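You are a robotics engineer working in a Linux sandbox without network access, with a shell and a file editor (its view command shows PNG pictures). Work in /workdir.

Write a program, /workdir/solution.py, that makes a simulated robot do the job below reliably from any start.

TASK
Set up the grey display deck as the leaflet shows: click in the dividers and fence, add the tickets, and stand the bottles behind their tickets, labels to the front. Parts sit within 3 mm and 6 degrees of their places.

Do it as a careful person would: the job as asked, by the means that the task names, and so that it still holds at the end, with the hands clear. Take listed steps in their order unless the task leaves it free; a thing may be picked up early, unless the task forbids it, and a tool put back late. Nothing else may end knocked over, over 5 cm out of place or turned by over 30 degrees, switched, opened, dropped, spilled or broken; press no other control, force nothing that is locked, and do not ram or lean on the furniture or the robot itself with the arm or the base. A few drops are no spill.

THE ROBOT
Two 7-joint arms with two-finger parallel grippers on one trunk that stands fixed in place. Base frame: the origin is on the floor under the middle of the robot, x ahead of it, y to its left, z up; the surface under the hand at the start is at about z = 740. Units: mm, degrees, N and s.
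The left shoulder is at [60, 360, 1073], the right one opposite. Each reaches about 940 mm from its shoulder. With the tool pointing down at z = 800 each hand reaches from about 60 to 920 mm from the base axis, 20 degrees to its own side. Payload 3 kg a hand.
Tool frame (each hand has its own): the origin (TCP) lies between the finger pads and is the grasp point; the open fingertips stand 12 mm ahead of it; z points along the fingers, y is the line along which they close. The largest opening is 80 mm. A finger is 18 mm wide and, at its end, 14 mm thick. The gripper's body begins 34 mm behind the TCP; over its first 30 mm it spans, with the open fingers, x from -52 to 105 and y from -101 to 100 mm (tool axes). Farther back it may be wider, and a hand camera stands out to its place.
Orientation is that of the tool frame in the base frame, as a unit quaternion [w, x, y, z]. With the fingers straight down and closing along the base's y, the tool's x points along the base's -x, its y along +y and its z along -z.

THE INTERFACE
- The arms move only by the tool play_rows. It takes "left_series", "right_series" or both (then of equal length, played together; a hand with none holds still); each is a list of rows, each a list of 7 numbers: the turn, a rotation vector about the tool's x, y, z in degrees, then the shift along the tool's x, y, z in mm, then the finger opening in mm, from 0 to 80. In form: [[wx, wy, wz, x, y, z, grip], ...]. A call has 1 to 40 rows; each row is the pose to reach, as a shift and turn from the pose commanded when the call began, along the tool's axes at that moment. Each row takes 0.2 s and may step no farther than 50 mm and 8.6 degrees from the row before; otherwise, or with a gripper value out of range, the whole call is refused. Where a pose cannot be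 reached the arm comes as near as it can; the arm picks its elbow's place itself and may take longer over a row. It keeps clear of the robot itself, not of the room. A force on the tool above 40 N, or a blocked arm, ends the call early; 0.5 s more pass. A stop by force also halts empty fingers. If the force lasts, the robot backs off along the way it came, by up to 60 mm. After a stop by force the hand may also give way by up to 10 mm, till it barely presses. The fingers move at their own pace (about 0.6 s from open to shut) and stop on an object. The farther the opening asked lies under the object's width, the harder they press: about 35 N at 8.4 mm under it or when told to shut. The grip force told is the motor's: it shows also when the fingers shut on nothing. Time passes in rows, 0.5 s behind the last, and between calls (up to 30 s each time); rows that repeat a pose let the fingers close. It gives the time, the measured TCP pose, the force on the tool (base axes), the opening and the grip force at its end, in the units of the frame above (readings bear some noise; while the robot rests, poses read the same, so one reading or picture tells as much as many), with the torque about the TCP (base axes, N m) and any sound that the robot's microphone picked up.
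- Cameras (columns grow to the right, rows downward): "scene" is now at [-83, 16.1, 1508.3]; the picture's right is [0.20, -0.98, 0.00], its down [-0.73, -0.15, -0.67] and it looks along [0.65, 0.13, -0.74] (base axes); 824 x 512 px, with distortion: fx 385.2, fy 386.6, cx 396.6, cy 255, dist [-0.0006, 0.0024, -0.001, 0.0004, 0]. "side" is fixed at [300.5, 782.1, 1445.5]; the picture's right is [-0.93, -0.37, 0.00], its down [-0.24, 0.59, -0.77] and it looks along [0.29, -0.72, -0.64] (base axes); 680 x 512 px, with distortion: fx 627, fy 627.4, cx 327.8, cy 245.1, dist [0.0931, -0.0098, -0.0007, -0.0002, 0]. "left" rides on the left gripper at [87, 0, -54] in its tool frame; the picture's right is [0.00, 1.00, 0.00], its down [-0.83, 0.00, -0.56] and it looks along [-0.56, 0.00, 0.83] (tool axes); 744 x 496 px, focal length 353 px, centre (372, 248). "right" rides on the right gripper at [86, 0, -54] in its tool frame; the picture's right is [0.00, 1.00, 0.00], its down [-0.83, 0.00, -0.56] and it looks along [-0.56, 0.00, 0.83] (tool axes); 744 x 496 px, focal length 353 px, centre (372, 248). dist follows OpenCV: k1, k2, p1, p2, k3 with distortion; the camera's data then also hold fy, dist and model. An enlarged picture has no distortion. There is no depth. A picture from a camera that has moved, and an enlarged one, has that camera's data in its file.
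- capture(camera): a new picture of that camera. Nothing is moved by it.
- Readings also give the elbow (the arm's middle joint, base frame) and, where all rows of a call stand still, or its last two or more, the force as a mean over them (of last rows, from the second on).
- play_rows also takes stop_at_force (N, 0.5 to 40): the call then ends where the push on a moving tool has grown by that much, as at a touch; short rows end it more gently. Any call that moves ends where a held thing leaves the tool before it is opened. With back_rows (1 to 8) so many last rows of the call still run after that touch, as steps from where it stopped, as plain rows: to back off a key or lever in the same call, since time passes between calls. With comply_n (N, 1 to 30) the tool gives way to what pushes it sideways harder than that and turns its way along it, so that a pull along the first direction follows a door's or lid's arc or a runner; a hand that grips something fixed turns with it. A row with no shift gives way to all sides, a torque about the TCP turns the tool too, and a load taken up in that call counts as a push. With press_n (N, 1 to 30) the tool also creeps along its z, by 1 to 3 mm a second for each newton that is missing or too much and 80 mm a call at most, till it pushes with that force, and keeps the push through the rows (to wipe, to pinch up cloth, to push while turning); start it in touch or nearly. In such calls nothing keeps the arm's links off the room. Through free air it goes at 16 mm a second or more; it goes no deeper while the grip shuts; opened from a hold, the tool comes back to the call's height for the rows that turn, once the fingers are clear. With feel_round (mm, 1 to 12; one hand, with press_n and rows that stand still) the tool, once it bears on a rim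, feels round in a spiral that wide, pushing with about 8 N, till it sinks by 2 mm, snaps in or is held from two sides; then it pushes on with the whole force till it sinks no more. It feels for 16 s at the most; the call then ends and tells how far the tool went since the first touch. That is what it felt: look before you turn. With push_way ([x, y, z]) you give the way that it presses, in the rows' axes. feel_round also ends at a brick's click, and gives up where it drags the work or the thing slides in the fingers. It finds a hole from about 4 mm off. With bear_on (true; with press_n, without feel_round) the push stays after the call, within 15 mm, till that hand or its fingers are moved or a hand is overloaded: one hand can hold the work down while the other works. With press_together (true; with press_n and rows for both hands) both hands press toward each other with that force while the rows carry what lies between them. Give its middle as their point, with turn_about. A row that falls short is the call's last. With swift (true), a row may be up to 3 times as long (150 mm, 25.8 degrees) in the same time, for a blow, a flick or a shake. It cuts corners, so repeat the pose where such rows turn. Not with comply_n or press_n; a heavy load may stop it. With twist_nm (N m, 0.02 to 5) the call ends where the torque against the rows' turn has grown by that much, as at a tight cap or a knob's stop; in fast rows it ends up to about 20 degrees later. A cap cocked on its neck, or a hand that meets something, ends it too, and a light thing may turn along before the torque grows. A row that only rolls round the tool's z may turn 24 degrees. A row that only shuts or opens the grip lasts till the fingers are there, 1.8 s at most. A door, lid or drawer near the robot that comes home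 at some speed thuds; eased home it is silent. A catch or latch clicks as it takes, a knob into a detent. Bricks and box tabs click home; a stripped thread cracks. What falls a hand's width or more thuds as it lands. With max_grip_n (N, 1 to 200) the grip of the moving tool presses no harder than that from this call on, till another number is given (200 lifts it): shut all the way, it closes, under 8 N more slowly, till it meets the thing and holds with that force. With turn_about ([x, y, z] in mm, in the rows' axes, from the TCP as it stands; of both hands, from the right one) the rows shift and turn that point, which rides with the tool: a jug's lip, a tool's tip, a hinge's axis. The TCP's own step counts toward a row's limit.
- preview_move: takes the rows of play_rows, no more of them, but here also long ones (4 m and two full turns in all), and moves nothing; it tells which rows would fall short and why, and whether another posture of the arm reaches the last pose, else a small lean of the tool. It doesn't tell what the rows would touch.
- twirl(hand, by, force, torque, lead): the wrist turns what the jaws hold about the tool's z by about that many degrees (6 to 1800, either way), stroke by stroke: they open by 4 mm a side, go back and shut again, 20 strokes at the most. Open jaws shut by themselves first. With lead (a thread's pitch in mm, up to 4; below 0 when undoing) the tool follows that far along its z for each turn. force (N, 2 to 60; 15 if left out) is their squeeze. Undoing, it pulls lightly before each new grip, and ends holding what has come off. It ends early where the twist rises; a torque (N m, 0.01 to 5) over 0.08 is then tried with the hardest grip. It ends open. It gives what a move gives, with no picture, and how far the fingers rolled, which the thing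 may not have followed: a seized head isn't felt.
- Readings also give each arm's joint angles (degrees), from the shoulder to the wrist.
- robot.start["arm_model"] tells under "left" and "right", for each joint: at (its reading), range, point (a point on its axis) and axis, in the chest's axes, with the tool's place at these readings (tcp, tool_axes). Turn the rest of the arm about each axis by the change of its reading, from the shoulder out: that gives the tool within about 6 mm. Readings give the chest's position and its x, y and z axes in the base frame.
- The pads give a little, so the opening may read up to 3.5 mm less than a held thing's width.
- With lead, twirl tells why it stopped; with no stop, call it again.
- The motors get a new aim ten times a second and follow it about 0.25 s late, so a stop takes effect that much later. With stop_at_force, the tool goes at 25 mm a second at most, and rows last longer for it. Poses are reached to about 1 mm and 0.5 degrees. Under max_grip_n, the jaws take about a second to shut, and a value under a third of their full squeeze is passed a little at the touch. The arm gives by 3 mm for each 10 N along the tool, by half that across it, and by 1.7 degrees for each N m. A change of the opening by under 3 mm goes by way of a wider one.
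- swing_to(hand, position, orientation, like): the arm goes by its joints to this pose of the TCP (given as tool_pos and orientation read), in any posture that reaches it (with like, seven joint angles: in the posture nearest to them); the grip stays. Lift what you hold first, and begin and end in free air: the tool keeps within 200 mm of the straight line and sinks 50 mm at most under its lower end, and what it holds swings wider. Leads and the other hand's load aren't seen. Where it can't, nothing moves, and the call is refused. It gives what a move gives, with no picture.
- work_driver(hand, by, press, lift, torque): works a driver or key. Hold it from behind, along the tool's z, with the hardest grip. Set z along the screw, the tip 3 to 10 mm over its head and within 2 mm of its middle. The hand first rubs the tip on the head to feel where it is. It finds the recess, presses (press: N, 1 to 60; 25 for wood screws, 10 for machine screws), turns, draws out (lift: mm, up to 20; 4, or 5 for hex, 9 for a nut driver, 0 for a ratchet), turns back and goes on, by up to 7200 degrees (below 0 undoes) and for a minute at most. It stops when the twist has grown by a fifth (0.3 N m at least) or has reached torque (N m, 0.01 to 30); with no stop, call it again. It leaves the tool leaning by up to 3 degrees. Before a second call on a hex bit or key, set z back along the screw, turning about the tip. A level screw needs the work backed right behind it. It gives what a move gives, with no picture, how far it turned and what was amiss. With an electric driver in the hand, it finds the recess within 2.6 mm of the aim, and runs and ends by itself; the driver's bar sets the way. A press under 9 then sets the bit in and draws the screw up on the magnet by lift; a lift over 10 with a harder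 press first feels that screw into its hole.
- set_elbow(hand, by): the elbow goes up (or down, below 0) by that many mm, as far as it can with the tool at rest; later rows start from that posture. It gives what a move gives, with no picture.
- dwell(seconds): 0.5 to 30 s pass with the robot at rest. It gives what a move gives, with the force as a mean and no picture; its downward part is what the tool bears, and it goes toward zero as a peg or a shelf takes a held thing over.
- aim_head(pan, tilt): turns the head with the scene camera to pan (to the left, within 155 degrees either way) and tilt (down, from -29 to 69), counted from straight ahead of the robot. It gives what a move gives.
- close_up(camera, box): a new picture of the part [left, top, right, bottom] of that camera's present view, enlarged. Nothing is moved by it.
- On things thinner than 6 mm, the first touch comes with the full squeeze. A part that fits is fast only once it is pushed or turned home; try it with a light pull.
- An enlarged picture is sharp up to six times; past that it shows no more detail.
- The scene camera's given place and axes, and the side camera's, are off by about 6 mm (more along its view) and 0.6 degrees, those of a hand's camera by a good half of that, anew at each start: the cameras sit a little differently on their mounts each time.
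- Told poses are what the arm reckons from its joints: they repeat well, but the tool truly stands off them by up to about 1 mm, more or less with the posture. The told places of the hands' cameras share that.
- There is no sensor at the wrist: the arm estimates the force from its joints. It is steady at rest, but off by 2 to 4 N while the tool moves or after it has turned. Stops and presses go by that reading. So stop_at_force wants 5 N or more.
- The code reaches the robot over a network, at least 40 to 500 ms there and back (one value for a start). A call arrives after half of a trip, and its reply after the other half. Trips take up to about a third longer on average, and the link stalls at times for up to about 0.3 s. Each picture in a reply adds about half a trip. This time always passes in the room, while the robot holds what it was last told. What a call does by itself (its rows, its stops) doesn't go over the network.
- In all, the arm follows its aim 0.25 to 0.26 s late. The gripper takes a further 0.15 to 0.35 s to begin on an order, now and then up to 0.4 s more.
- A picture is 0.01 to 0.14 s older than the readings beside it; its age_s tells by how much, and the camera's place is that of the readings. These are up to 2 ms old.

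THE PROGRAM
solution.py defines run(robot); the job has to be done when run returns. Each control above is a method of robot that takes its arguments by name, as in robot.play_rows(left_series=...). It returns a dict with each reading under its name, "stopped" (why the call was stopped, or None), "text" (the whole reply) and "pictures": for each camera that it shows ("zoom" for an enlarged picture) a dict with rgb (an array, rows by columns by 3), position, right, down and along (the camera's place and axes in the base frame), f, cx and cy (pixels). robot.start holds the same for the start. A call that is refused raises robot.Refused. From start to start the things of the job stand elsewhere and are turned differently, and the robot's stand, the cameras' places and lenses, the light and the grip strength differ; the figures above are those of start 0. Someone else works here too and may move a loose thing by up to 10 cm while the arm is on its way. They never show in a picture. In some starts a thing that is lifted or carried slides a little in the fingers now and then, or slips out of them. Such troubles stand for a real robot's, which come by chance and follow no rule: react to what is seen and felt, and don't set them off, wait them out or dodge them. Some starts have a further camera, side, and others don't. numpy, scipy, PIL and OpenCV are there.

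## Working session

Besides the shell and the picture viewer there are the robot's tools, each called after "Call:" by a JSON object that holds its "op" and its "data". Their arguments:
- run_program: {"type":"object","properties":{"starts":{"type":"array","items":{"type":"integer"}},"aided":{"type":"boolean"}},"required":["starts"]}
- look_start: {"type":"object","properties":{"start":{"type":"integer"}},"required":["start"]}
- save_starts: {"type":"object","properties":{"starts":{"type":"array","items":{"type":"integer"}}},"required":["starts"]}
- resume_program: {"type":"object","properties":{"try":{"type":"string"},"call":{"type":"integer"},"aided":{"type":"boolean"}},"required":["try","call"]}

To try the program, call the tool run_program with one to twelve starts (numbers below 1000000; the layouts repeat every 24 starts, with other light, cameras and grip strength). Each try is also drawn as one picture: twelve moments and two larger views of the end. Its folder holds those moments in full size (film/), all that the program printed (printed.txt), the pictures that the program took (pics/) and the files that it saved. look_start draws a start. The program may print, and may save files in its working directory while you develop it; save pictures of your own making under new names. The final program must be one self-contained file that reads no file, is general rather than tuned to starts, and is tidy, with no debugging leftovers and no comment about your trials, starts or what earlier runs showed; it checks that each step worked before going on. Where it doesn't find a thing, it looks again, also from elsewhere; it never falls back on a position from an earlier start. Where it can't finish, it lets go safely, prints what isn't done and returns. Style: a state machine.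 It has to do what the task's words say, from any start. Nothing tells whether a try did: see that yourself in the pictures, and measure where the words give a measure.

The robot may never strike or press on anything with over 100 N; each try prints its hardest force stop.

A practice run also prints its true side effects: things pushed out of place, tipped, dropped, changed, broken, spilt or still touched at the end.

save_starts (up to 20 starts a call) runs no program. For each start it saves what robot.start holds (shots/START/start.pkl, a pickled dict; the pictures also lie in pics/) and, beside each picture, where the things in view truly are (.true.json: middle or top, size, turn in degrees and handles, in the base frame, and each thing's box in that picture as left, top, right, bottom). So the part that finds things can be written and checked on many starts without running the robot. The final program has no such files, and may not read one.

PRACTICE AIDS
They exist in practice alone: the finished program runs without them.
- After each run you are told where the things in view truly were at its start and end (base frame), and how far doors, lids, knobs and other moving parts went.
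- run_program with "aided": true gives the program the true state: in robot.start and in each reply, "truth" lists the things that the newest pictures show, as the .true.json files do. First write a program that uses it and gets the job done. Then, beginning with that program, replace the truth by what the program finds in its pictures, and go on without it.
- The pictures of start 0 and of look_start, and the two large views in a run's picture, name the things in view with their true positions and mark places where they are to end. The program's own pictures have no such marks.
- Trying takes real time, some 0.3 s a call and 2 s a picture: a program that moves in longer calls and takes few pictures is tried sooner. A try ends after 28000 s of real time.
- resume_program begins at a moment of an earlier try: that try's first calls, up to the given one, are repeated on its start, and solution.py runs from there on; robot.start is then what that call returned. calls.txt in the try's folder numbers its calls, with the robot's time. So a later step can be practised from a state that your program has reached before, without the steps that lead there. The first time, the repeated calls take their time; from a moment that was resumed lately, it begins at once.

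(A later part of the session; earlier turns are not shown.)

```bash
cd /workdir; cat src/j_job.py
```

```text
# ----------------------------------------------------------------------------
# The job
# ----------------------------------------------------------------------------

def note(*a):
    print("%.0f" % NOW[0].readings["time_s"], *a)


NOW = [None]


class Lost(Trouble):
    """A part is not where it was believed to be."""


@dataclass(eq=False)
class Step:
    title: str
    stage: int       # steps of one stage may be done in any order
    kind: Kind
    place: Pose      # in the deck's frame
    thing: Thing = None
    done: bool = False
    failures: int = 0


def leaflet_steps(lanes):
    seat, sides = -PlateShape.FOOT_HEIGHT, DECK.LANE * np.array([1, 0, -1])
    steps = [Step(f"the {name} divider", 0, DIVIDER_KIND, Pose.level(DECK.DIVIDER_X, side * DECK.LANE / 2, seat, 180))
             for name, side in (("left", 1), ("right", -1))]
    steps += [Step("the fence", 1, FENCE_KIND, Pose.level(DECK.FENCE_X, 0, seat, 90))]
    steps += [Step(f"the {product} ticket", 2, TICKET_KINDS[product], Pose.level(DECK.TICKET_X, y, seat, -90))
              for product, y in zip(lanes, sides)]
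    for stage, row, x in ((3, "back", DECK.BACK_ROW_X), (4, "front", DECK.FRONT_ROW_X)):
        steps += [Step(f"the {row} {product} bottle", stage, BOTTLE_KINDS[product], Pose.level(x, y, 0, 180))
                  for product, y in zip(lanes, sides)]
    return steps


class Job:
    """A state machine: each state is a method that does one thing, checks it and returns the next state."""
    TABLE_GUESS = 740.0

    def __init__(self, robot):
        self.link, self.world = Link(robot), World(self.TABLE_GUESS)
        self.arms = [Arm(self.link, self.world, side) for side in ("left", "right")]
        self.head = Camera(self.link, "scene", robot.start["pictures"]["scene"])
        self.steps, self.step, self.move, self.views = [], None, None, []
        self.missing, self.troubles = [], 0
        NOW[0] = self.link

    def run(self):
        state = self.find_deck
        while state:
            try:
                state = state()
            except (Trouble, self.link.robot.Refused) as trouble:
                note(f"{state.__name__}: {trouble}")
                state = self.after_trouble(trouble)

    def after_trouble(self, trouble):
        self.troubles += 1
        if self.troubles > 6 or not self.steps:
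            return None
        return self.recover

    def use(self, arm):
        for other in self.arms:
            if other is not arm:
                other.park()
        return arm

    def nearer_arm(self, point):
        return self.use(min(self.arms, key=lambda arm: np.linalg.norm(arm.chain.points[0] - point)))

    # Getting to know the table

    def find_deck(self):
        self.use(None)
        world, views = self.world, [self.head.look()]
        deck = find_deck(views[0], world.table)
        if deck is None:
            raise Trouble("the deck is not in sight")
        views += [self.head.look(deck.place(lattice((-240, 320), ys, (-18, 40)))) for ys in ((-110, 480), (-420, 130))]
        deck = slide(views, DECK, deck, 16, 2, range(-6, 7))[0]
        world.deck = refine(views, DECK, deck, (5, 5, 0, 0, 0, 2))[0]
        world.leaflet = find_leaflet(views, world.deck)
        if world.leaflet is None:
            raise Trouble("the leaflet is not in sight")
        self.views = views[1:]
        return self.survey

    def survey(self):
        """Each hand looks over its side of the table; the deck in these views tells how its camera sits."""
        world, seen = self.world, {}
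        for arm in sorted(self.arms, key=lambda arm: -np.linalg.norm(arm.chain.points[0] - world.deck.p)):
            self.use(arm)
            views = [arm.look_from(world.deck.place((x, y * arm.sign, 0)), distance, [-arm.sign * yaw])
                     for x, y, distance, yaw in ((0, 260, 420, -30), (30, 0, 400, -40), (70, 0, 330, 30),
                                                 (70, 0, 380, 100), (70, 0, 330, 170), (60, 240, 400, 80))]
            seen[arm] = [view for view in views if view]
        rough = calibrate(seen[arm], world.deck)
        if rough is None:
            raise Trouble("the hand camera does not show the deck well")
        floor = self.feel_floor(arm, rough)
        decks = [calibrate(views, world.deck, floor) for views in seen.values()]
        if None in decks:
            raise Trouble("the hand camera does not show the deck well")
        world.deck, world.table = between(*decks, 0.5), floor - DECK.HEIGHT
        note("deck", world.deck.six(), decks[0].p - decks[1].p)
        self.use(None)
        shares = [anchor(view, world.deck) for view in [*self.views, self.head.look(corners(DECK, world.deck))]]
        note("anchor", np.round(shares, 2))
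        if shares[-1] < 0.5:
            raise Trouble("the head camera does not show the deck well")
        self.views += [view for views in seen.values() for view in views]
        return self.read_leaflet

    def feel_floor(self, arm, deck):
        spot = pointing_down(deck.place((68, 0, HandShape.TIP)), deck.yaw)
        arm.opening = 0.0
        arm.travel(spot.shifted(Z * 70))
        arm.move(spot.shifted(Z * 14))
        for _ in range(4):
            arm.press(6, 6)
            if arm.reading("force")[2] > 4:
                floor = arm.pose.p[2] - HandShape.TIP - 0.4
                note("floor", floor, arm.reading("force"))
                arm.move(spot.shifted(Z * 70))
                return floor
        raise Trouble("the fingers did not find the deck's floor")

    def read_leaflet(self):
        world = self.world
        world.leaflet = refine(self.views, LEAFLET, slide(self.views, LEAFLET, world.leaflet, 24, 3, (-2, 0, 2))[0],
                               (5, 5, 1, 0, 0.5, 2), [(DECK, world.deck)])[0]
        plan = plan_points(world.leaflet).reshape(-1, 3)
        lanes = read_lanes(self.head.look(np.vstack([plan - 60, plan + 60])), world.leaflet)
        if lanes is None:
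            raise Trouble("the leaflet's plan cannot be read")
        self.steps = leaflet_steps(lanes)
        self.missing = [step.kind for step in self.steps]
        patch = self.search(self.views, world.deck.place((60, 20, 0)), (340, 520))
        world.map = TableMap(patch, world.loose)
        self.views = []
        return self.choose

    def search(self, views, centre, reach):
        """Add those of the missing parts that the views show round the centre."""
        known = self.world.bodies()
        patch = Patch(views, self.world.table, centre[:2] - reach, centre[:2] + reach, known)
        for thing in find_parts(patch, self.missing, known):
            self.missing.remove(thing.kind)
            self.world.loose.append(thing)
        return patch

    # Moving one part

    def goal(self, step):
        return self.world.deck @ step.place

    def choose(self):
        """The next move: on with the present step, or the easiest step of the first unfinished stage."""
        left = [step for step in self.steps if not step.done]
        if not left:
            return self.finish
        steps = [self.step] if self.step in left else [step for step in left if step.stage == left[0].stage]
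        options = []
        for step in steps:
            for thing in [step.thing] if step.thing in self.world.loose else self.world.loose:
                if thing.kind is step.kind:
                    planner, goal = Planner(self.world, self.arms, thing), self.goal(step)
                    in_the_way = DECK.distance(self.world.deck.local(thing.pose.place(thing.shape.skin))).min() < 40
                    options += [(move.cost - 4 * in_the_way, step, move)
                                for move in map(planner.next_move, [goal] + [goal @ HALF_TURN] * (step.kind is FENCE_KIND)) if move]
        if not options:
            raise Trouble("there is no way to take the next part")
        _, self.step, self.move = min(options, key=lambda option: option[0])
        self.step.thing = self.move.thing
        m = self.move
        note("==", self.step.title, m.arm.side, "cost %.1f" % m.cost, "grasp", m.grasp.pose.p, "tilt %.0f" % (180 - (m.target @ m.grasp.pose).lean), "to", m.target.p, "%.0f" % m.target.yaw)
        return self.approach

    def sight(self, arm, thing, span):
        """Bring a loose thing's pose up to date from where the hand is."""
        view, others = arm.look(), self.world.bodies(without=thing)
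        pose, _ = settle([view], thing.shape, thing.pose, others, span)
        share = borne_out([view], thing.shape, pose, others)
        note(" sight %.2f" % share, (thing.pose.inverse() @ pose).six())
        if share < 0.45:
            raise Lost(f"the {thing.kind.name} is not where it was")
        thing.pose = pose
        return view

    def approach(self):
        """Look at the part from over it, and bring the open fingers round it."""
        arm, thing, grasp = self.use(self.move.arm), self.move.thing, self.move.grasp
        arm.opening = grasp.width + grasp.slack
        extent = np.ptp(thing.pose.place(thing.shape.skin)[:, :2], axis=0).max()
        arm.travel(thing.pose @ grasp.pose @ Pose(-Z * (60 + extent / 3)))
        self.sight(arm, thing, 10)
        clear = 22 + grasp.width / 3
        arm.move(thing.pose @ grasp.pose @ Pose(-Z * clear))
        self.sight(arm, thing, 3)
        if arm.creep(thing.pose @ grasp.pose, 9):
            raise Trouble(f"the fingers met something on their way round the {thing.kind.name}")
        return self.take

    def take(self):
        arm, thing, grasp = self.move.arm, self.move.thing, self.move.grasp
        arm.grip(0)
        note(" gap", arm.gap, (thing.pose @ grasp.pose).local(arm.pose.p))
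        if not -3 < arm.gap - grasp.width < 1.5:
            raise Lost(f"the fingers did not close on the {thing.kind.name}")
        hold, meant = arm.pose.inverse() @ thing.pose, grasp.pose.inverse()
        arm.held, arm.hold = thing, meant.shifted((hold.p - meant.p) * (1, 0, 1))
        arm.move(arm.pose.shifted(Z * 30), step_mm=20)
        self.check_hold()
        return self.carry

    def check_hold(self):
        arm = self.move.arm
        if abs(arm.gap - self.move.grasp.width) > 3:
            raise Lost(f"the {arm.held.kind.name} slipped out of the fingers")

    def measure_hold(self, at_deck, span):
        """See how the part sits in the fingers; over the deck, the deck in the same picture is the yardstick."""
        self.check_hold()
        arm, world = self.move.arm, self.world
        shape, tool, others = arm.held.shape, arm.pose, world.bodies(without=arm.held)
        pose, views = tool @ arm.hold, [arm.look()]
        if at_deck:
            views[0].mount = Mount(views[0].mount.error)
            deck, share = refine(views, DECK, world.deck, (2, 2, 0.7, 0.15, 0.15, 0.3), others[1:] + [(shape, pose)], (3, 2, 1.2, 0.8))
            note("  deck %.2f" % share, (world.deck.inverse() @ deck).six())
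            if share > 0.4:
                views[0].mount.error = views[0].told.inverse() @ world.deck @ deck.inverse() @ views[0].pose
            views.append(self.head.look(corners(shape, pose, 15), blockers=[(hand(arm.gap), tool)]))
        before = pose
        pose = slide(views, shape, pose, span, span / 6, np.linspace(-span, span, 7), others, tool.R.T[[0, 2, 1]])[0]
        freedom = np.abs(np.array([[3, 0.7, 2], [0.7, 3, 0.5]]) @ arm.hold.R).ravel()
        pose, share = refine(views, shape, pose, freedom, others)
        if shape is BOTTLE and at_deck:
            turned = label_exactly(views, pose, others)
            note("  label", turned)
            if turned is None:
                raise Trouble("the label is not to be seen")
            pose = pose @ Pose(R=turn(Z * turned))
        note("  hold %.2f" % share, (before.inverse() @ pose).six(), [round(borne_out([v], shape, pose, others), 2) for v in views])
        if share < 0.4:
            raise Trouble(f"the {arm.held.kind.name} does not sit well in the fingers")
        arm.hold = tool.inverse() @ pose

    def bring(self, pose):
        """Put the held part at this pose, as exactly as the arm's readings allow."""
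        arm = self.move.arm
        for _ in range(3):
            if arm.move(pose @ arm.hold.inverse(), step_mm=25)["stopped"]:
                raise Trouble(f"the {arm.held.kind.name} met something")
            if steps_between(arm.pose @ arm.hold, pose, 0.6, 0.35) < 1:
                break

    def carry(self):
        arm, target, deck = self.move.arm, self.move.target, self.world.deck
        at_deck = DECK.distance(deck.local(target.p)) < 1
        rise = {BOTTLE: (-8, 0, 64), DIVIDER: (-8, 0, 40)}.get(arm.held.shape, (0, 0, 26)) if at_deck else (0, 0, 26)
        arm.travel(target.shifted(deck.R @ rise) @ arm.hold.inverse())
        self.measure_hold(at_deck, 9)
        if not at_deck:
            return self.set_down
        self.bring(target.shifted(Z * (deck.p[2] + 5 - target.p[2])))
        self.measure_hold(True, 3)
        self.bring(target.shifted(Z * (deck.p[2] + 3 - target.p[2])))
        note("  aim", target.local((arm.pose @ arm.hold).p), (target.inverse() @ arm.pose @ arm.hold).six()[3:])
        return self.set_down if arm.held.shape is BOTTLE else self.insert

    def height_left(self):
        arm = self.move.arm
        return (arm.pose @ arm.hold).p[2] - self.move.target.p[2]

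    def insert(self):
        """Lower a plate's foot into its slot, feeling for the slot if it bears on the rim, and push it home."""
        arm = self.move.arm
        met = arm.creep(arm.pose.shifted(-Z * self.height_left()), 9, 2.5)
        note("  lowered", met, "%.1f" % self.height_left(), arm.reading("force"), "snap" in self.link.readings["text"])
        if self.height_left() > 5:
            reply = arm.press(18, 4, feel_round=3)
            note("  felt", "%.1f" % self.height_left(), reply["text"][-200:])
        reply = arm.press(20, 9)
        note("  pressed", "%.1f" % self.height_left(), arm.reading("force"), "snap" in reply["text"])
        if self.height_left() > 1.5:
            raise Trouble(f"the {arm.held.kind.name} did not go into its slot")
        return self.release

    def set_down(self):
        arm, target = self.move.arm, self.move.target
        if self.height_left() > 8:
            self.bring(target.shifted(Z * 6))
        met = arm.creep(arm.pose.shifted(-Z * (self.height_left() + 1)), 8, 2.0)
        note("  set", met, "%.1f" % self.height_left(), arm.reading("force"))
        return self.release

    def release(self):
        arm, thing, grasp = self.move.arm, self.move.thing, self.move.grasp
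        thing.pose, arm.held = self.move.target, None
        arm.grip(grasp.width + grasp.slack)
        arm.move(arm.pose @ Pose(-Z * 45), step_mm=30)
        return self.inspect if DECK.distance(self.world.deck.local(thing.pose.p)) < 1 else self.choose

    def inspect(self):
        """See that the part stayed in its place."""
        arm, thing, world = self.move.arm, self.move.thing, self.world
        goal, others = thing.pose, world.bodies(without=thing)
        if thing.shape is BOTTLE:
            arm.move(arm.pose.shifted(world.deck.R @ (-110, 0, 0)))
        view = arm.look()
        view.mount = Mount(view.mount.error)
        deck, share = refine([view], DECK, world.deck, (2, 2, 0.7, 0.15, 0.15, 0.3), world.bodies()[1:])
        view.mount.error = view.told.inverse() @ world.deck @ deck.inverse() @ view.pose
        pose, fit = refine([view], thing.shape, goal, (3, 3, 0, 0, 0, 0) if thing.shape is BOTTLE else (1, 1, 3, 0, 2, 0), others)
        note("  inspect %.2f %.2f" % (share, fit), (goal.inverse() @ pose).six(), label_exactly([view], pose, others) if thing.shape is BOTTLE else "")
        world.loose.remove(thing)
        world.placed.append(thing)
        self.step.done = True
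        return self.choose

    def recover(self):
        return None

    def finish(self):
        self.use(None)


def run(robot):
    np.set_printoptions(suppress=True, precision=1, linewidth=150)
    Job(robot).run()
```

```bash
cd /workdir; cat src/i_plan.py
```

```text
# ----------------------------------------------------------------------------
# Choosing hand, grasp and way
# ----------------------------------------------------------------------------

@dataclass(eq=False)
class Grasp:
    pose: Pose       # of the tool, in the part's frame
    width: float     # of the part between the pads
    slack: float     # the fingers come and go this much wider
    cost: float
    onward: bool     # it can take a standing part into the deck, or stand a lying one up


def plate_grasps(shape):
    """By its faces, at its top edge."""
    offsets = [s * x for x in (0, 15, 30, 58) for s in ((1, -1) if x else (1,)) if x < shape.length / 2 - 15]
    return [Grasp(pointing_down((x, 0, shape.height - depth), yaw, tilt), shape.THICKNESS, 14,
                  abs(x) / 20 + abs(tilt) / 12 + (8 - depth) / 8, True)
            for x, depth, yaw, tilt in itertools.product(offsets, (8, 3), (0, 180), (0, 10, -10, 20, -20))]


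def cap_grasps():
    """From above; for the deck, the camera must be on the label's side."""
    return [Grasp(pointing_down((0, 0, 137), 180 + yaw, tilt), 2 * BOTTLE.CAP_RADIUS, 14,
                  min(abs(yaw), 60) / 30 + abs(tilt) / 10, abs(yaw) <= 40 and tilt >= 0)
            for yaw in range(-180, 180, 20) for tilt in (0, 8, 16, 24, -12, -24)]


def body_grasps(pose):
    """Across a lying bottle; to stand it up, the camera must be on the cap's side."""
    up = heading(pose.R[2])
    grasps = []
    for roll, pitch, end in itertools.product((0, 8, -8, 15, -15, 20, -20), (0, 10, 20), (1, -1)):
        out = turn(Z * (up + roll)) @ turn(-Y * pitch)
        axes = out @ np.column_stack([end * Z, end * Y, -X])
        grasps.append(Grasp(Pose(Z * 68 + (3 + abs(roll) / 5) * out[:, 0], axes), 2 * BOTTLE.RADIUS, 10,
                            abs(roll) / 8 + pitch / 40, end > 0))
    return grasps


def grasps_for(shape, pose):
    if shape is BOTTLE:
        return cap_grasps() if pose.lean < 45 else body_grasps(pose)
    return plate_grasps(shape)


@dataclass(eq=False)
class Move:
    """One hand takes a thing and sets it down at the target."""
    cost: float
    thing: Thing
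    arm: Arm
    grasp: Grasp
    target: Pose = None


class Planner:
    """Finds the next move that brings one thing nearer to its place."""
    DETOUR = 4.0     # the cost of setting a thing down on the way

    def __init__(self, world, arms, thing):
        self.world, self.arms, self.thing = world, arms, thing
        self.obstacles = world.obstacles(without=thing)

    def tightness(self, arm, grasp, tool, posture):
        """The cost of how near the hand comes to other things at a grasp and on its way in."""
        shape = hand(grasp.width + grasp.slack)
        room = min(self.obstacles.room(shape, tool @ Pose(-Z * back)) for back in (0, 12, 30))
        if room < 2.5 or self.obstacles.room_for_arm(arm.chain, posture) < 8:
            return np.inf
        body = tool.place(shape.skin[shape.skin[:, 2] < -34 + 1e-6])
        unknown = (body[:, 2] < self.world.table + 45) & (self.world.map.bare_around(body) == 0)
        return 4 * np.exp(-room / 4) + 1.5 * unknown.any()

    def holds(self, pose, grasps):
        """The moves that can take the thing at this pose, cheapest first."""
        moves = []
        for arm in self.arms if grasps else ():
            tools = [pose @ grasp.pose for grasp in grasps]
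            postures, strains = arm.chain.inverse(tools)
            strains = (strains + arm.chain.inverse([tool.shifted(Z * 70) for tool in tools], postures)[1]) / 2
            moves += [Move(grasp.cost + strain + self.tightness(arm, grasp, tool, posture), self.thing, arm, grasp)
                      for grasp, tool, posture, strain in zip(grasps, tools, postures, strains) if strain < np.inf]
        return sorted((move for move in moves if move.cost < np.inf), key=lambda move: move.cost)

    def spots(self, goal):
        """A few free places on the table, each with its cost."""
        shape = self.thing.shape
        reach = np.ptp(shape.bounds, axis=0)[:2].max() / 2 if self.thing.pose.lean < 45 else 50
        grid = self.world.deck.place(lattice(np.arange(-260, 200, 15), np.arange(-400, 400, 15), [-DECK.HEIGHT]))
        bare = self.world.map.bare_around(grid)
        free = cKDTree(self.obstacles.points[:, :2]).query(grid[:, :2])[0]
        way = sum(np.linalg.norm(grid - end.p, axis=1) for end in (self.thing.pose, goal))
        costs = way / 400 + 2 * np.exp((reach - np.minimum(bare, free)) / 50)
        costs[(bare < reach + 20) | (free < reach + 25)] = np.inf
        spots = []
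        while len(spots) < 5 and costs.min() < np.inf:
            spots.append((costs.min(), grid[costs.argmin()]))
            costs[np.linalg.norm(grid - spots[-1][1], axis=1) < 70] = np.inf
        return spots

    def via(self, firsts, seconds, rest, goal):
        """The best of the first moves, to a spot on the table from which a second one can go on."""
        stages = [(cost, Pose.level(*spot, yaw) @ rest)
                  for cost, spot in self.spots(goal) for yaw in range(0, 360, 24)]
        legs = [[move for arm in self.arms for move in [m for m in moves if m.arm is arm][:3]]
                for moves in (firsts, seconds)]
        if not (stages and legs[0] and legs[1]):
            return None
        reach = {move: move.arm.chain.inverse([stage @ move.grasp.pose for _, stage in stages])
                 for move in legs[0] + legs[1]}

        @cache
        def tightness(move, i):
            return self.tightness(move.arm, move.grasp, stages[i][1] @ move.grasp.pose, reach[move][0][i])
        options = [(cost + a.cost + b.cost + reach[a][1][i] + reach[b][1][i] + (a.arm is not b.arm), a, b, i)
                   for a in legs[0] for b in legs[1] for i, (cost, _) in enumerate(stages)]
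        best = Move(np.inf, self.thing, None, None)
        for cost, a, b, i in sorted(options, key=lambda option: option[0]):
            if cost >= best.cost:
                break
            cost += tightness(a, i) + tightness(b, i)
            if cost < best.cost and self.obstacles.distance(self.thing.shape, stages[i][1]) > 15:
                best = Move(cost, self.thing, a.arm, a.grasp, stages[i][1])
        return best if best.arm else None

    def next_move(self, goal):
        """Straight to the goal if that is easy, else by way of the table; None if there is no way."""
        shape, pose = self.thing.shape, self.thing.pose
        lasts = self.holds(goal, [grasp for grasp in grasps_for(shape, goal) if grasp.onward])
        grasps = grasps_for(shape, pose)
        if pose.lean > 45:
            firsts = self.holds(pose, grasps)
            move = self.via([m for m in firsts if m.grasp.onward], lasts, Pose(), goal)
            raisers = sorted((grasp for grasp in grasps if grasp.onward), key=lambda grasp: grasp.cost)[:1]
            centre = middle(shape, pose)
            return move or self.via(firsts, [Move(self.DETOUR, self.thing, arm, grasp)
                                             for arm in self.arms for grasp in raisers],
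                                    pose.shifted(-np.array([*centre[:2], self.world.table])), goal)
        ends = {(move.arm, move.grasp): move.cost - move.grasp.cost for move in lasts}
        direct = min((Move(m.cost + ends[m.arm, m.grasp], self.thing, m.arm, m.grasp, goal)
                      for m in self.holds(pose, list(dict.fromkeys(last.grasp for last in lasts)))
                      if (m.arm, m.grasp) in ends), key=lambda move: move.cost, default=None)
        if direct and direct.cost < self.DETOUR + 3:
            return direct
        staged = self.via(self.holds(pose, grasps), lasts, Pose(), goal)
        return direct if direct and (not staged or direct.cost < staged.cost + self.DETOUR - 2) else staged
```

```bash
cd /workdir; cat src/c_vision.py src/cc_colours.py src/f_find.py
```

```text
# ----------------------------------------------------------------------------
# Pictures, and fitting shapes to their edges
# ----------------------------------------------------------------------------

@dataclass
class Mount:
    """How a camera truly sits, relative to its told place."""
    error: Pose = field(default_factory=Pose)


def sample(image, uv):
    """Bilinear samples of an image at pixel positions of any shape; zero outside it."""
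    flat = np.nan_to_num(uv.reshape(-1, 2)).astype(np.float32)
    count = len(flat)
    flat = np.pad(flat, ((0, -count % 1024 + 1024), (0, 0))).reshape(-1, 1024, 2)
    values = cv2.remap(image, flat, None, cv2.INTER_LINEAR)
    return values.reshape((-1,) + image.shape[2:])[:count].reshape(uv.shape[:-1] + image.shape[2:])


def edge_ways(image, faint):
    """At each pixel the doubled direction across an edge, nearly a unit vector where the edge is clear."""
    gx, gy = (cv2.Scharr(image, -1, *order, scale=1 / 32) for order in ((1, 0), (0, 1)))
    xx, yy, xy = (cv2.transform(product, np.full((1, 3), 1 / 3)) for product in (gx * gx, gy * gy, gx * gy))
    return np.dstack([xx - yy, 2 * xy]) / (xx + yy + faint ** 2)[..., None]


class View:
    """One picture, free of distortion, with the camera that took it."""

    def __init__(self, picture, mount, blockers=()):
        axes = np.column_stack([picture["right"], picture["down"], picture["along"]])
        self.told = Pose(picture["position"], Rotation.from_matrix(axes).as_matrix())
        self.mount, self.blockers = mount, list(blockers)
        self.f = float(picture["f"])
        self.centre = np.array([picture["cx"], picture["cy"]]) - 0.5
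        rgb = np.ascontiguousarray(picture["rgb"])
        if "dist" in picture:
            (cx, cy), f = self.centre, self.f
            rgb = cv2.undistort(rgb, np.array([[f, 0, cx], [0, picture["fy"], cy], [0, 0, 1]]),
                                np.array(picture["dist"], float), None,
                                np.array([[f, 0, cx], [0, f, cy], [0, 0, 1]]))
        self.rgb = rgb.astype(np.float32)
        self.size = np.array(rgb.shape[1::-1])
        self.tone = cv2.GaussianBlur(np.log(self.rgb + 25), (0, 0), 0.8)
        self.cache = {}

    @property
    def pose(self):
        return self.told @ self.mount.error

    def uncovered(self, bodies):
        """One where the picture shows neither the camera's own fingers nor one of the bodies."""
        area = np.ones(self.rgb.shape[:2], np.float32)
        for shape, pose in [*self.blockers, *bodies]:
            for hull in shape.hulls:
                points = pose.place(hull)
                points = points[self.pose.local(points)[:, 2] > 10]
                if len(points) > 2:
                    uv = np.clip(self.project(points), -1e4, 1e4).astype(np.int32)
                    cv2.fillConvexPoly(area, cv2.convexHull(uv), 0)
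        return area

    @cached_property
    def open_area(self):
        return self.uncovered([])

    def project(self, points, pose=None):
        q = (pose or self.pose).local(points)
        return self.f * q[..., :2] / np.maximum(q[..., 2:], 1.0) + self.centre

    def holds(self, uv, margin=3):
        return ((uv > margin) & (uv < self.size - 1 - margin)).all(-1)

    def scale(self, points):
        """Pixels per mm at these points."""
        return self.f / np.maximum(self.pose.local(points)[..., 2], 1.0)

    def hidden(self, points, bodies):
        """Which points lie behind one of the bodies, each a (shape, pose)."""
        hidden = np.zeros(len(points), bool)
        for shape, pose in bodies:
            start, eye = pose.local(points), pose.local(self.pose.p)
            way = unit(eye - start) + 1e-9
            low, high = shape.bounds
            a, b = (low - start) / way, (high - start) / way
            near = np.maximum(np.minimum(a, b).max(1), 0.5)
            far = np.minimum(np.maximum(a, b).min(1), np.linalg.norm(eye - start, axis=1))
            crossing = np.flatnonzero((far > near) & ~hidden)
            if len(crossing):
                steps = near[crossing, None] + (far - near)[crossing, None] * np.linspace(0, 1, 50) ** 1.5
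                path = start[crossing, None] + steps[..., None] * way[crossing, None]
                hidden[crossing] = (shape.distance(path) < -0.15).any(1)
        return hidden

    def edge_field(self, blur):
        """The picture's edges, smeared over blur pixels."""
        blur = round(max(blur, 0.7), 1)
        if blur not in self.cache:
            smooth = cv2.GaussianBlur(self.tone, (0, 0), min(0.5 * blur, 1.2))
            self.cache[blur] = cv2.GaussianBlur(edge_ways(smooth, 0.025), (0, 0), blur)
        return self.cache[blur]

    def outline(self, shape, pose, others=()):
        """The shape's edge points (in its own frame) that this view shows, and their normals in it."""
        points, ways = shape.edges(pose.local(self.pose.p))
        world = pose.place(points)
        uv = self.project(world)
        along = self.project(pose.place(points + ways)) - uv
        keep = self.holds(uv) & (np.linalg.norm(along, axis=1) > 0.15 * self.scale(world))
        keep[keep] = ~self.hidden(world[keep], [(shape, pose), *self.blockers, *others])
        return points[keep], unit(along[keep]) @ np.array([[0, 1], [-1, 0]])

    def edge_score(self, world, normals, blur):
        """How well edges with these normals show at these points (last axis but one)."""
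        doubled = np.column_stack([normals[:, 0] ** 2 - normals[:, 1] ** 2, 2 * normals.prod(1)])
        return (sample(self.edge_field(blur), self.project(world)) * doubled).sum(-1)


class Match:
    """A shape's edge points paired with the nearest clear edges, within reach mm, of one view."""

    def __init__(self, view, shape, pose, reach, others=()):
        points, normals = view.outline(shape, pose, others)
        self.view, self.expected = view, points
        world = pose.place(points)
        uv, scale = view.project(world), view.scale(world)
        span = np.maximum(reach * scale, 1.5)[:, None]
        limit = np.ceil(span.max(initial=1.5)) + 1.5
        steps = np.arange(-limit, limit + 0.1, 0.5)
        line = uv[:, None] + steps[:, None] * normals[:, None]
        sideways = (normals @ np.array([[0, -1], [1, 0]]))[:, None]
        profile = sum(sample(view.tone, line + k * sideways) for k in (-3, -1.5, 0, 1.5, 3)) / 5
        slope = np.sqrt(((profile[:, 2:] - profile[:, :-2]) ** 2).mean(2))
        left, centre, right, steps = slope[:, :-2], slope[:, 1:-1], slope[:, 2:], steps[2:-2]
        peak = (centre >= left) & (centre > right) & (centre > 0.012) & (np.abs(steps) <= span)
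        merit = peak * np.sqrt(centre) * np.exp(-(steps / span) ** 2)
        best = (np.arange(len(points)), merit.argmax(1))
        bend = np.minimum(left[best] - 2 * centre[best] + right[best], -1e-9)
        offset = steps[best[1]] + 0.25 * (left[best] - right[best]) / bend
        found = (merit[best] > 0) & view.holds(uv + offset[:, None] * normals)
        self.points, self.normals, self.scale = points[found], normals[found], scale[found]
        self.target = (uv + offset[:, None] * normals)[found]
        self.strength = np.minimum(centre[best][found] / 0.04, 1.0)
        self.weights = self.strength

    def misses(self, pose, camera=None):
        """Distances in mm between the edge points at this pose and their edges."""
        uv = self.view.project(pose.place(self.points), camera)
        return ((uv - self.target) * self.normals).sum(1) / self.scale

    def reweigh(self, pose, spread, camera=None):
        self.weights = self.strength / (1 + (self.misses(pose, camera) / spread) ** 2)

    def agreeing(self, pose):
        return np.abs(self.misses(pose)) < np.maximum(0.5, 0.9 / self.scale)


def refine(views, shape, pose, freedom, others=(), reaches=(3.0, 2.0, 1.2, 0.8)):
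    """Fit a pose to the edges. freedom: how far it may be off along and about its own axes.
    Gives the pose and the share of its visible edge points that lie on edges."""
    freedom = np.array(freedom, float)
    free = np.eye(6)[freedom > 0] * freedom
    start, x = pose, np.zeros(len(free))
    for reach in reaches:
        matches = [Match(view, shape, pose, reach, others) for view in views]
        for _ in range(3):
            for m in matches:
                m.reweigh(pose, reach / 3)

            def residuals(x):
                moved = start @ Pose.of(x @ free)
                return np.concatenate([m.misses(moved) * m.weights / 0.6 for m in matches] + [x])
            x = solve(residuals, x, rounds=1)
            pose = start @ Pose.of(x @ free)
    return pose, sum(m.agreeing(pose).sum() for m in matches) / max(sum(len(m.expected) for m in matches), 30)


def slide(views, shape, pose, span, step, turns=(0,), others=(), axes=np.eye(3)):
    """The best fit among poses shifted by up to span mm along two axes and turned about the third."""
    offsets = np.arange(-span, span + 0.01, step)
    shifts = lattice(offsets, offsets) @ axes[:2]
    best = (-np.inf, pose)
    for angle in turns:
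        turned = Pose(pose.p, turn(axes[2] * angle) @ pose.R)
        turned = turned.shifted(middle(shape, pose) - middle(shape, turned))
        total, count = np.zeros(len(shifts)), 0
        for view in views:
            points, normals = view.outline(shape, turned, others)
            skip = 1 + len(points) // 200
            world = turned.place(points[::skip]) + shifts[:, None]
            blur = min(0.5 * step * view.scale(middle(shape, pose)), 6)
            total += view.edge_score(world, normals[::skip], blur).sum(1)
            count += world.shape[1]
        if total.max() / max(count, 20) > best[0]:
            best = (total.max() / max(count, 20), turned.shifted(shifts[total.argmax()]))
    return best[1], best[0]


# ----------------------------------------------------------------------------
# Colours
# ----------------------------------------------------------------------------

def ramp(value, zero, one):
    return np.clip((value - zero) / (one - zero), 0, 1)


def colours(view):
    """How much each pixel looks like each material of the kit, from 0 to 1."""
    if "colours" not in view.cache:
        log = np.log(cv2.GaussianBlur(view.rgb, (0, 0), 0.9) + 8)
        a, b, light = log[..., 0] - log[..., 1], log[..., 2] - log[..., 1], log.max(2)
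        hue, strength = np.degrees(np.arctan2(b, a)), np.hypot(a, b)
        wood = (np.abs(hue + 55) < 30) & (strength > 0.1) & (strength < 0.55) & (light > 4.2)
        wood_hue, wood_light = (np.median(hue[wood]), np.median(light[wood])) if wood.sum() > 500 else (-55, 5.0)
        light = light - wood_light

        def near(centre, width):
            return ramp(np.abs(wrap(hue - centre)), width + 10, width)
        view.cache["colours"] = {name: share.astype(np.float32) for name, share in {
            "table": near(wood_hue, 14) * ramp(strength, 0.03, 0.07) * ramp(light, -1.3, -1.0),
            "slate": near(135, 30) * ramp(strength, 0.06, 0.14) * ramp(strength, 0.7, 0.5),
            "blue": near(130, 25) * ramp(strength, 0.1, 0.3),
            "green": near(-160, 30) * ramp(strength, 0.1, 0.22),
            "pink": near(15, 25) * ramp(strength, 0.1, 0.2) * ramp(strength, 0.95, 0.75) * ramp(light, -1.0, -0.7),
            "red": near(0, 12) * ramp(strength, 0.45, 0.75),
            "brown": near(-15, 25) * ramp(light, -0.45, -0.75),
            "khaki": ramp(wrap(wood_hue - hue), 6, 14) * near(wood_hue - 25, 18) * ramp(strength, 0.08, 0.16)
            * ramp(strength, 0.9, 0.7),
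            "cream": near(-70, 20) * ramp(strength, 0.05, 0.12) * ramp(light, -0.3, 0.0),
            "yellow": near(-83, 12) * ramp(strength, 0.35, 0.6),
            "white": ramp(strength, 0.17, 0.09) * ramp(light, -0.7, -0.4),
            "black": ramp(light, -0.5, -0.9) * ramp(strength, 0.35, 0.2),
        }.items()}
    return view.cache["colours"]


def colour_share(views, material, points):
    """How much the points look like the material, as a mean over the views that show them."""
    total, count = np.zeros(points.shape[:-1]), np.zeros(points.shape[:-1])
    for view in views:
        uv = view.project(points)
        shown = sample(view.open_area, uv)
        total += shown * sample(colours(view)[material], uv)
        count += shown
    return total / np.maximum(count, 0.7)


# ----------------------------------------------------------------------------
# Finding things
# ----------------------------------------------------------------------------

def find_deck(view, table):
    """Where the deck stands, to a centimetre or so, or None."""
    cell, floor = 8.0, table + DECK.HEIGHT
    xs, ys = np.arange(250, 1100, cell), np.arange(-600, 600, cell)
    grid = lattice(xs, ys, [floor]).reshape(len(xs), len(ys), 3)
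    slate = cv2.blur(colour_share([view], "slate", grid), (26, 26))
    wood = cv2.blur(colour_share([view], "table", grid), (60, 60))
    merit, best = slate * ramp(wood, 0.1, 0.3), (0.25, None)
    for _ in range(3):
        centre = grid.reshape(-1, 3)[merit.argmax()]
        merit[np.linalg.norm(grid - centre, axis=2) < 150] = 0
        for yaw in range(-36, 37, 4):
            guess = Pose.level(*centre, yaw) @ Pose((-0.65 * DECK.DEPTH, 0, 0))
            pose, score = slide([view], DECK, guess, 44, 4)
            if score > best[0]:
                best = (score, pose)
    return best[1]


def anchor(view, deck, span=20, others=()):
    """Correct a view's camera so that it shows the deck where the deck is. Gives the quality of the fit."""
    seen = slide([view], DECK, deck, span, span / 8, (-1.5, 0, 1.5), others)[0]
    seen, share = refine([view], DECK, seen, (8, 8, 8, 0.6, 0.6, 0.6), others)
    if share > 0.4:
        view.mount.error = view.told.inverse() @ deck @ seen.inverse() @ view.pose
    return share


def calibrate(views, deck, floor=None):
    """Fit the deck's pose and one hand camera's mounting error to its views; floor is a height found by touch."""
    fits = []
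    for view in views:
        seen = slide([view], DECK, deck, 22, 2.5, (-3, -1.5, 0, 1.5, 3))[0]
        seen, share = refine([view], DECK, seen, (10, 10, 10, 2, 2, 2))
        if share > 0.5:
            fits.append((Match(view, DECK, seen, 1.0), seen))
            fits[-1][0].reweigh(seen, 0.4)
    if len(fits) < 3:
        return None

    def residuals(x):
        pose, error, wobbles = Pose.level(*x[:4]), Pose.of(x[4:10]), x[10:].reshape(-1, 6)
        misses = [match.misses(pose, match.view.told @ error @ Pose.of(wobble)) * match.weights / 0.6
                  for (match, _), wobble in zip(fits, wobbles)]
        return np.concatenate([*misses, x[4:10] / (3, 3, 3, 0.3, 0.3, 0.3),
                               (wobbles / (0.4, 0.4, 0.4, 0.05, 0.05, 0.05)).ravel(),
                               [0 if floor is None else (x[2] - floor) / 0.1]])
    x = solve(residuals, np.r_[fits[0][1].p, fits[0][1].yaw, np.zeros(6 + 6 * len(fits))])
    views[0].mount.error = Pose.of(x[4:10])
    return Pose.level(*x[:4])


def find_leaflet(views, deck):
    """The leaflet that stands somewhere behind the deck, or None."""
    guess = deck @ Pose((DECK.DEPTH + 110, 0, -DECK.HEIGHT))
    others = [(DECK, deck)]
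    pose = slide(views, LEAFLET, guess, 120, 6, range(-15, 16, 3), others)[0]
    pose = slide(views, LEAFLET, pose, 8, 2, range(-2, 3), others)[0]
    pose, share = refine(views, LEAFLET, pose, (5, 5, 1, 0, 0.5, 2), others)
    return pose if share > 0.25 else None


def plan_points(leaflet):
    """On the leaflet's view from above: for each lane from the left, the middles of its two bottles."""
    points = lattice([0], (-126.4, -150.8, -175.2), (61.2, 80.4)).reshape(3, 2, 3)
    return (leaflet @ LEAFLET.SHEET).place(points)


def read_lanes(view, leaflet):
    """The products of the lanes from left to right, by their colours on the leaflet, or None."""
    ring = np.array([turn(X * angle) @ Y for angle in range(0, 360, 45)]) @ (leaflet @ LEAFLET.SHEET).R.T
    centres = plan_points(leaflet)[:, :, None]
    fit = {}
    for product, kind in BOTTLE_KINDS.items():
        (body, _), _, (cap, _) = kind.paints
        fit[product] = (colour_share([view], body, centres + 6.3 * ring)
                        + colour_share([view], cap, centres + 2.0 * ring)).mean((1, 2))
    orders = sorted((sum(fit[product][lane] for lane, product in enumerate(order)), order)
                    for order in itertools.permutations(BOTTLE_KINDS))
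    return orders[-1][1] if orders[-1][0] - orders[-2][0] > 0.5 else None
```

```bash
cd /workdir; cat src/g_search.py src/h_facing.py; cat build.sh; tail -12 runs/011_start0/calls.txt | cut -c1-250; cat tmp/t_plan2.py
```

```text
class Patch:
    """What several views show at given heights over a rectangle of the table."""
    CELL = 2.0

    def __init__(self, views, level, low, high, ignored):
        self.views, self.level, self.low = views, level, np.array(low, float)
        self.size = tuple(int(n) for n in np.subtract(high, low) / self.CELL)
        self.masks = [view.uncovered(ignored) for view in views]
        self.layers = {}

    def flatten(self, view, image, height):
        """The image laid on the level plane at this height; columns run along x and rows along y."""
        R = view.pose.R
        to_camera = np.column_stack([R[0] * self.CELL, R[1] * self.CELL,
                                     view.pose.local([*self.low, self.level + height])])
        lens = np.array([[view.f, 0, view.centre[0]], [0, view.f, view.centre[1]], [0, 0, 1]])
        return cv2.warpPerspective(image, lens @ to_camera, self.size, flags=cv2.INTER_LINEAR | cv2.WARP_INVERSE_MAP)

    def layer(self, what, height):
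        """A material's share, or for "edges" their doubled direction, as a mean over the views."""
        if (what, height) not in self.layers:
            total, count = 0, 0
            for view, mask in zip(self.views, self.masks):
                shown = cv2.erode(self.flatten(view, mask, height), np.ones((3, 3)))
                if what == "edges":
                    seen = edge_ways(self.flatten(view, view.tone, height), 0.04)
                else:
                    seen = self.flatten(view, colours(view)[what], height)[..., None]
                total, count = total + seen * shown[..., None], count + shown[..., None]
            self.layers[what, height] = cv2.GaussianBlur(total / np.maximum(count, 1.5), (0, 0), 0.8)
        return self.layers[what, height]

    def along(self, what, points, yaw, ways=None):
        """The layer's mean at these points, turned by yaw, for each place of their origin."""
        cells = np.rint(points @ turn(Z * yaw).T / self.CELL).astype(int)
        reach, total = np.abs(cells[:, :2]).max(), 0
        for height in np.unique(cells[:, 2]):
            layer, here = self.layer(what, height * self.CELL), cells[:, 2] == height
            if ways is not None:
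                angle = 2 * np.radians(yaw + ways + 90)
                layer = layer @ np.array([np.cos(angle), np.sin(angle)], np.float32)
            kernel = np.zeros((2 * reach + 1, 2 * reach + 1), np.float32)
            np.add.at(kernel, (cells[here, 1] + reach, cells[here, 0] + reach), 1 / len(points))
            total = total + cv2.filter2D(layer, -1, kernel, borderType=cv2.BORDER_CONSTANT)
        return total

    def merit(self, kind, rest, yaw):
        paints = [self.along(material, rest.place(points), yaw) for material, points in kind.paints]
        if kind.shape is BOTTLE:
            return (paints[0] + 0.1) * (paints[1] + 0.4) * (paints[2] + 0.3)
        return (paints[0] + 0.2) * self.along("edges", rest.place(kind.shape.ridges), yaw, 0)

    def guesses(self, kind, rest, count):
        """The likeliest poses of a kind of part that rests in this way."""
        reach = np.abs(rest.place(np.vstack([points for _, points in kind.paints]))[:, :2]).max()
        period = 360 if rest.lean > 1 else 0 if kind.shape is BOTTLE else 180
        yaws = np.linspace(0, period, 1 + int(period * reach / 230), endpoint=False)
        best, best_yaw = np.full(self.size[::-1], -1.0), np.zeros(self.size[::-1])
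        for yaw in yaws:
            merit = self.merit(kind, rest, yaw)
            best_yaw[merit > best] = yaw
            best = np.maximum(best, merit)
        found = []
        for _ in range(count):
            row, column = np.unravel_index(best.argmax(), best.shape)
            x, y = self.low + self.CELL * np.array([column, row])
            found.append((best[row, column], Pose.level(x, y, self.level, best_yaw[row, column])))
            cv2.circle(best, (int(column), int(row)), int(max(reach / 2, 22) / self.CELL), -1, -1)
        return found


def settle(views, shape, pose, others, span=6.0, turns=(-3, 0, 3)):
    """Fit the pose of a resting part, and tell what share of its edges the views bear out."""
    centre = middle(shape, pose)[None]
    views = [view for view in views if view.holds(view.project(centre), 0) and not view.hidden(centre, others)]
    views = sorted(views, key=lambda view: -view.scale(centre[0]))[:7]
    if not views:
        return pose, 0.0
    pose = slide(views, shape, pose, span, 1.5, turns, others)[0]
    freedom = np.abs(np.array([[4, 4, 0.5], [0, 0, 3]]) @ pose.R).ravel()
    return refine(views, shape, pose, np.where(freedom > 0.3, freedom, 0), others)


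def borne_out(views, shape, pose, others):
    """The share of a part's edges that the views show at this pose, or less if one of its ends is missing."""
    matches = [Match(view, shape, pose, 1.2, others) for view in views]
    low, high = shape.bounds
    axis = (high - low).argmax()
    expected = np.concatenate([m.expected[:, axis] for m in matches])
    shown = np.concatenate([m.points[m.agreeing(pose), axis] for m in matches])
    shares = [len(shown) / max(len(expected), 20)]
    for end in (low[axis], high[axis]):
        count = (np.abs(expected - end) < 14).sum()
        shares.append(0.25 + (np.abs(shown - end) < 14).sum() / count if count > 5 else 1)
    return min(shares)


def overlap(shape, pose, bodies):
    points = pose.place(shape.skin)
    return any(other.distance(at.local(points)).min() < 0.5 for other, at in bodies)


def find_parts(patch, kinds, known):
    """Things of these kinds (a kind may be listed twice) that a patch shows beside the known bodies."""
    guesses = [(merit, kind, level @ rest) for kind in dict.fromkeys(kinds) for rest in kind.shape.rests
               for merit, level in patch.guesses(kind, rest, 2 + 2 * kinds.count(kind))]
    found, missing = [], list(kinds)
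    for merit, kind, pose in sorted(guesses, key=lambda guess: -guess[0]):
        bodies = [(thing.shape, thing.pose) for thing in found]
        if merit > 0.35 and kind in missing and not overlap(kind.shape, pose, bodies):
            pose, share = settle(patch.views, kind.shape, pose, known + bodies)
            print("  guess", kind.name, "%.2f %.2f" % (merit, share), middle(kind.shape, pose).round())
            if share > 0.42 and merit * share > 0.22:
                found.append(Thing(kind, pose))
                missing.remove(kind)
    for thing in found:
        others = known + [(other.shape, other.pose) for other in found if other is not thing]
        thing.pose, thing.sure = face(patch.views, thing.shape, thing.pose, others)
    return found


class TableMap:
    """Where the table is bare but for the known parts."""

    def __init__(self, patch, things):
        bare = (patch.layer("table", 0) > 0.4).astype(np.uint8)
        for thing in things:
            cells = (corners(thing.shape, thing.pose, 18)[:, :2] - patch.low) / patch.CELL
            cv2.fillConvexPoly(bare, cv2.convexHull(cells.astype(np.int32)), 1)
        bare = np.pad(cv2.medianBlur(bare, 5)[1:-1, 1:-1], 1)
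        self.room = cv2.distanceTransform(bare, cv2.DIST_L2, 3) * patch.CELL
        self.low, self.cell = patch.low, patch.CELL

    def bare_around(self, points):
        """How far the bare table reaches round the points."""
        return sample(self.room, (points[..., :2] - self.low) / self.cell)


def frontal(view, points, normals, others):
    """How squarely a view sees each surface point; zero where it does not."""
    flat = points.reshape(-1, 3)
    shown = view.holds(view.project(flat)) & ~view.hidden(flat, [*view.blockers, *others])
    return np.maximum((unit(view.pose.p - points) * normals).sum(-1), 0) * shown.reshape(points.shape[:-1])


def around(pose, angles, heights):
    """Points on a bottle's side, a row for each height, and their normals."""
    a = np.radians(angles)
    normals = np.column_stack([np.cos(a), np.sin(a), 0 * a])
    return pose.place(BOTTLE.RADIUS * normals + np.multiply.outer(heights, Z)[:, None]), normals @ pose.R.T


def label_roughly(views, pose, others):
    """The turn about a bottle's axis to the middle of its label, from where label and bare side show."""
    angles, evidence = np.arange(-180, 180, 4.0), 0
    points, normals = around(pose, angles, np.array([11, 16, 86, 90, 28, 36, 44, 52, 62, 72.0]))
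    for view in views:
        tones = sample(view.tone, view.project(points))
        contrast = np.linalg.norm(np.median(tones[4:], 0)[None] - tones[:4], axis=2).min(0)
        weight = ramp(frontal(view, points[2:], normals, others).min(0), 0.25, 0.5)
        evidence = evidence + weight * (2 * ramp(contrast, 0.15, 0.4) - 1)
    offsets = np.abs(wrap(angles[:, None] - angles))
    return angles[(np.tanh((BOTTLE.LABEL_SPAN / 2 - offsets) / 25) @ np.tanh(evidence)).argmax()]


def label_exactly(views, pose, others):
    """The same turn from the round mark in the middle of the label, or None if no view shows that."""
    pixel = np.radians(BOTTLE.RADIUS)
    x, z = np.meshgrid(np.arange(-29, 30) * pixel, np.arange(-22, 23) * pixel)
    mark = (np.hypot(x, z) < 8.8) & ~((z > -5.2) & (np.abs(x) < 0.42 * (5.8 - z)))
    mark = cv2.GaussianBlur(mark.astype(np.float32), (0, 0), 1.5)
    angles = np.arange(-209, 210.0)
    points, normals = around(pose, angles, BOTTLE.MARK_HEIGHT + np.arange(-30, 31) * pixel)
    sightings = []
    for view in views:
        strip = sample(view.tone, view.project(points)).mean(2)
        square = frontal(view, points[30], normals, others)
        weight = np.minimum(square[8:-50], square[50:-8]) * square[29:-29]
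        fit = np.abs(cv2.matchTemplate(strip, mark, cv2.TM_CCOEFF_NORMED)).max(0) * (weight > 0.04)
        i = fit.argmax()
        if fit[i] > 0.62:
            sightings.append((weight[i] * min(view.scale(points[30, i + 29]), 3) * fit[i] ** 4, angles[i + 29]))
    if not sightings:
        return None
    weights, found = np.array(sightings).T
    offsets = wrap(found - found[weights.argmax()])
    return found[weights.argmax()] + np.average(offsets, weights=weights * (np.abs(offsets) < 12))


def print_evidence(views, pose, others):
    """Positive if a ticket's print is on the side where this pose has it (its -y), negative if opposite."""
    evidence = 0.0
    for view, side in itertools.product(views, (-1, 1)):
        points = pose.place(lattice(np.arange(-16, 17, 1.5), [2 * side], np.arange(15, 32, 1.5)))
        square = frontal(view, points, side * pose.R[:, 1], others).min()
        tones = sample(view.tone, view.project(points))
        pattern = np.linalg.norm(tones - tones.mean(0), axis=1).mean()
        evidence -= side * ramp(square * view.scale(pose.p), 0.25, 0.8) * (2 * ramp(pattern, 0.07, 0.17) - 1)
    return evidence


def corner_evidence(views, pose, others):
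    """Positive if a divider's big round corner is at the end where this pose has it, negative if opposite."""
    evidence = 0.0
    for view, (sign, turned) in itertools.product(views, ((1, pose), (-1, pose @ HALF_TURN))):
        points, normals = view.outline(DIVIDER, turned, others)
        corner = (np.abs(points[:, 0]) > 50) & (points[:, 2] > 48)
        square = abs(unit(view.pose.p - pose.p) @ pose.R[:, 1])
        if corner.sum() > 3:
            score = view.edge_score(turned.place(points[corner]), normals[corner], 0.8).mean()
            evidence += sign * 5 * score * ramp(square * view.scale(pose.p), 0.2, 0.8)
    return evidence


def face(views, shape, pose, others):
    """The pose turned so that label, print or round corner is where the views show it, and how sure that is."""
    if shape is BOTTLE:
        exact = label_exactly(views, pose, others)
        angle = label_roughly(views, pose, others) if exact is None else exact
        return pose @ Pose(R=turn(Z * angle)), 0.5 if exact is None else 1.0
    evidence = {TICKET: print_evidence, DIVIDER: corner_evidence}.get(shape, lambda *_: 1.0)(views, pose, others)
    return pose if evidence >= 0 else pose @ HALF_TURN, abs(evidence)


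#!/bin/bash
# build.sh [extra file]: concatenates src/*.py (+ optional experiment) into solution.py
cd /workdir; cat $(LC_ALL=C ls src/*.py) $1 > solution.py; cp solution.py tmp/sol.py
199 333.4 s capture
200 335.9 s play_rows
201 337.6 s play_rows
202 339.0 s play_rows
203 345.9 s play_rows
204 346.0 s capture
205 347.4 s play_rows
206 348.2 s play_rows
207 349.0 s play_rows
208 350.4 s play_rows
209 351.6 s play_rows
210 352.9 s play_rows
from ds import *
import time,sys
from multiprocessing import Pool
cv2.setNumThreads(1)
kinds={k.name:k for k in [DIVIDER_KIND,FENCE_KIND,*TICKET_KINDS.values(),*BOTTLE_KINDS.values()]}
class R: pass
DECKS={}
def setup(start):
    s=pickle.load(open(f'/workdir/shots/{start%24}/start.pkl','rb')); r=R(); r.start=s
    link=Link(r); world=World(740.); arms=[Arm(link,world,'left'),Arm(link,world,'right')]
    d=find_deck(View(s['pictures']['scene'],Mount()),740)
    world.deck=Pose((round((d.p[0]-588)/50)*50+588,round(d.p[1]/50)*50,758)); world.leaflet=world.deck@Pose((215,0,-18))
    for n,sh,p in truth(start):
        if sh is BOTTLE and p.lean>45: p=p@Pose(R=turn(Z*(-18 if 'rose' in n else 27)))
        world.loose.append(Thing(kinds[n],p))
    class M:
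        def bare_around(self,P):
            q=world.deck.local(P); return np.maximum(np.minimum(q[...,0]+280,420-np.abs(q[...,1])),0)
    world.map=M(); return world,arms
def steps():
    L=DECK.LANE; S=[(DIVIDER_KIND,Pose.level(116.5,k*L/2,-8,180)) for k in (1,-1)]+[(FENCE_KIND,Pose.level(42,0,-8,90))]
    P=('pine','whitener','rose')
    S+=[(TICKET_KINDS[p],Pose.level(13,(1-i)*L,-8,-90)) for i,p in enumerate(P)]
    for x in (141,84): S+=[(BOTTLE_KINDS[p],Pose.level(x,(1-i)*L,0,180)) for i,p in list(enumerate(P))[::-1]]
    return S
def one(start):
    world,arms=setup(start); out=[]; t0=time.time()
    for kind,goal in steps():
        goal=world.deck@goal; txt=kind.name[0]+':'; things=[t for t in world.loose if t.kind is kind]
        for _ in range(4):
            ms=[m for t in things for g in ([goal,goal@HALF_TURN] if kind is FENCE_KIND else [goal]) for m in [Planner(world,arms,t).next_move(g)] if m]
            if not ms: txt+='NONE'; m=Move(0,things[0],0,0,goal); break
            m=min(ms,key=lambda m:m.cost); things=[m.thing]; m.thing.pose=m.target
            tool=m.target@m.grasp.pose
            txt+='%s%.0f'%(m.arm.side[0].upper(),m.cost)+('(t%d)'%(180-tool.lean) if tool.lean<179 else '')+('(x%d)'%m.grasp.pose.p[0] if m.thing.shape is not BOTTLE and m.grasp.pose.p[0] else '')
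            if np.linalg.norm(m.target.p-goal.p)<1: break
        m.thing.pose=goal; world.loose.remove(m.thing); world.placed.append(m.thing); out.append(txt)
    print(start,world.deck.p[:2],'%.0fs'%(time.time()-t0),*out,flush=True)
if __name__=='__main__': Pool(2).map(one,[int(a) for a in sys.argv[1:]],1)
```

```bash
cd /workdir; cat > tmp/exp_state.py <<'EOF'

def run(robot):
    import os, pickle
    np.set_printoptions(suppress=True, precision=1, linewidth=150)
    s = robot.start
    print({k: v for k, v in s.items() if k not in ("pictures", "text", "arm_model")}, s.keys(), os.getcwd(), os.path.exists('/workdir/runs'))
    pickle.dump({k: v for k, v in s.items() if k != "pictures"}, open("state.pkl", "wb"))
EOF
./build.sh tmp/exp_state.py
```

```text
(no output)
```

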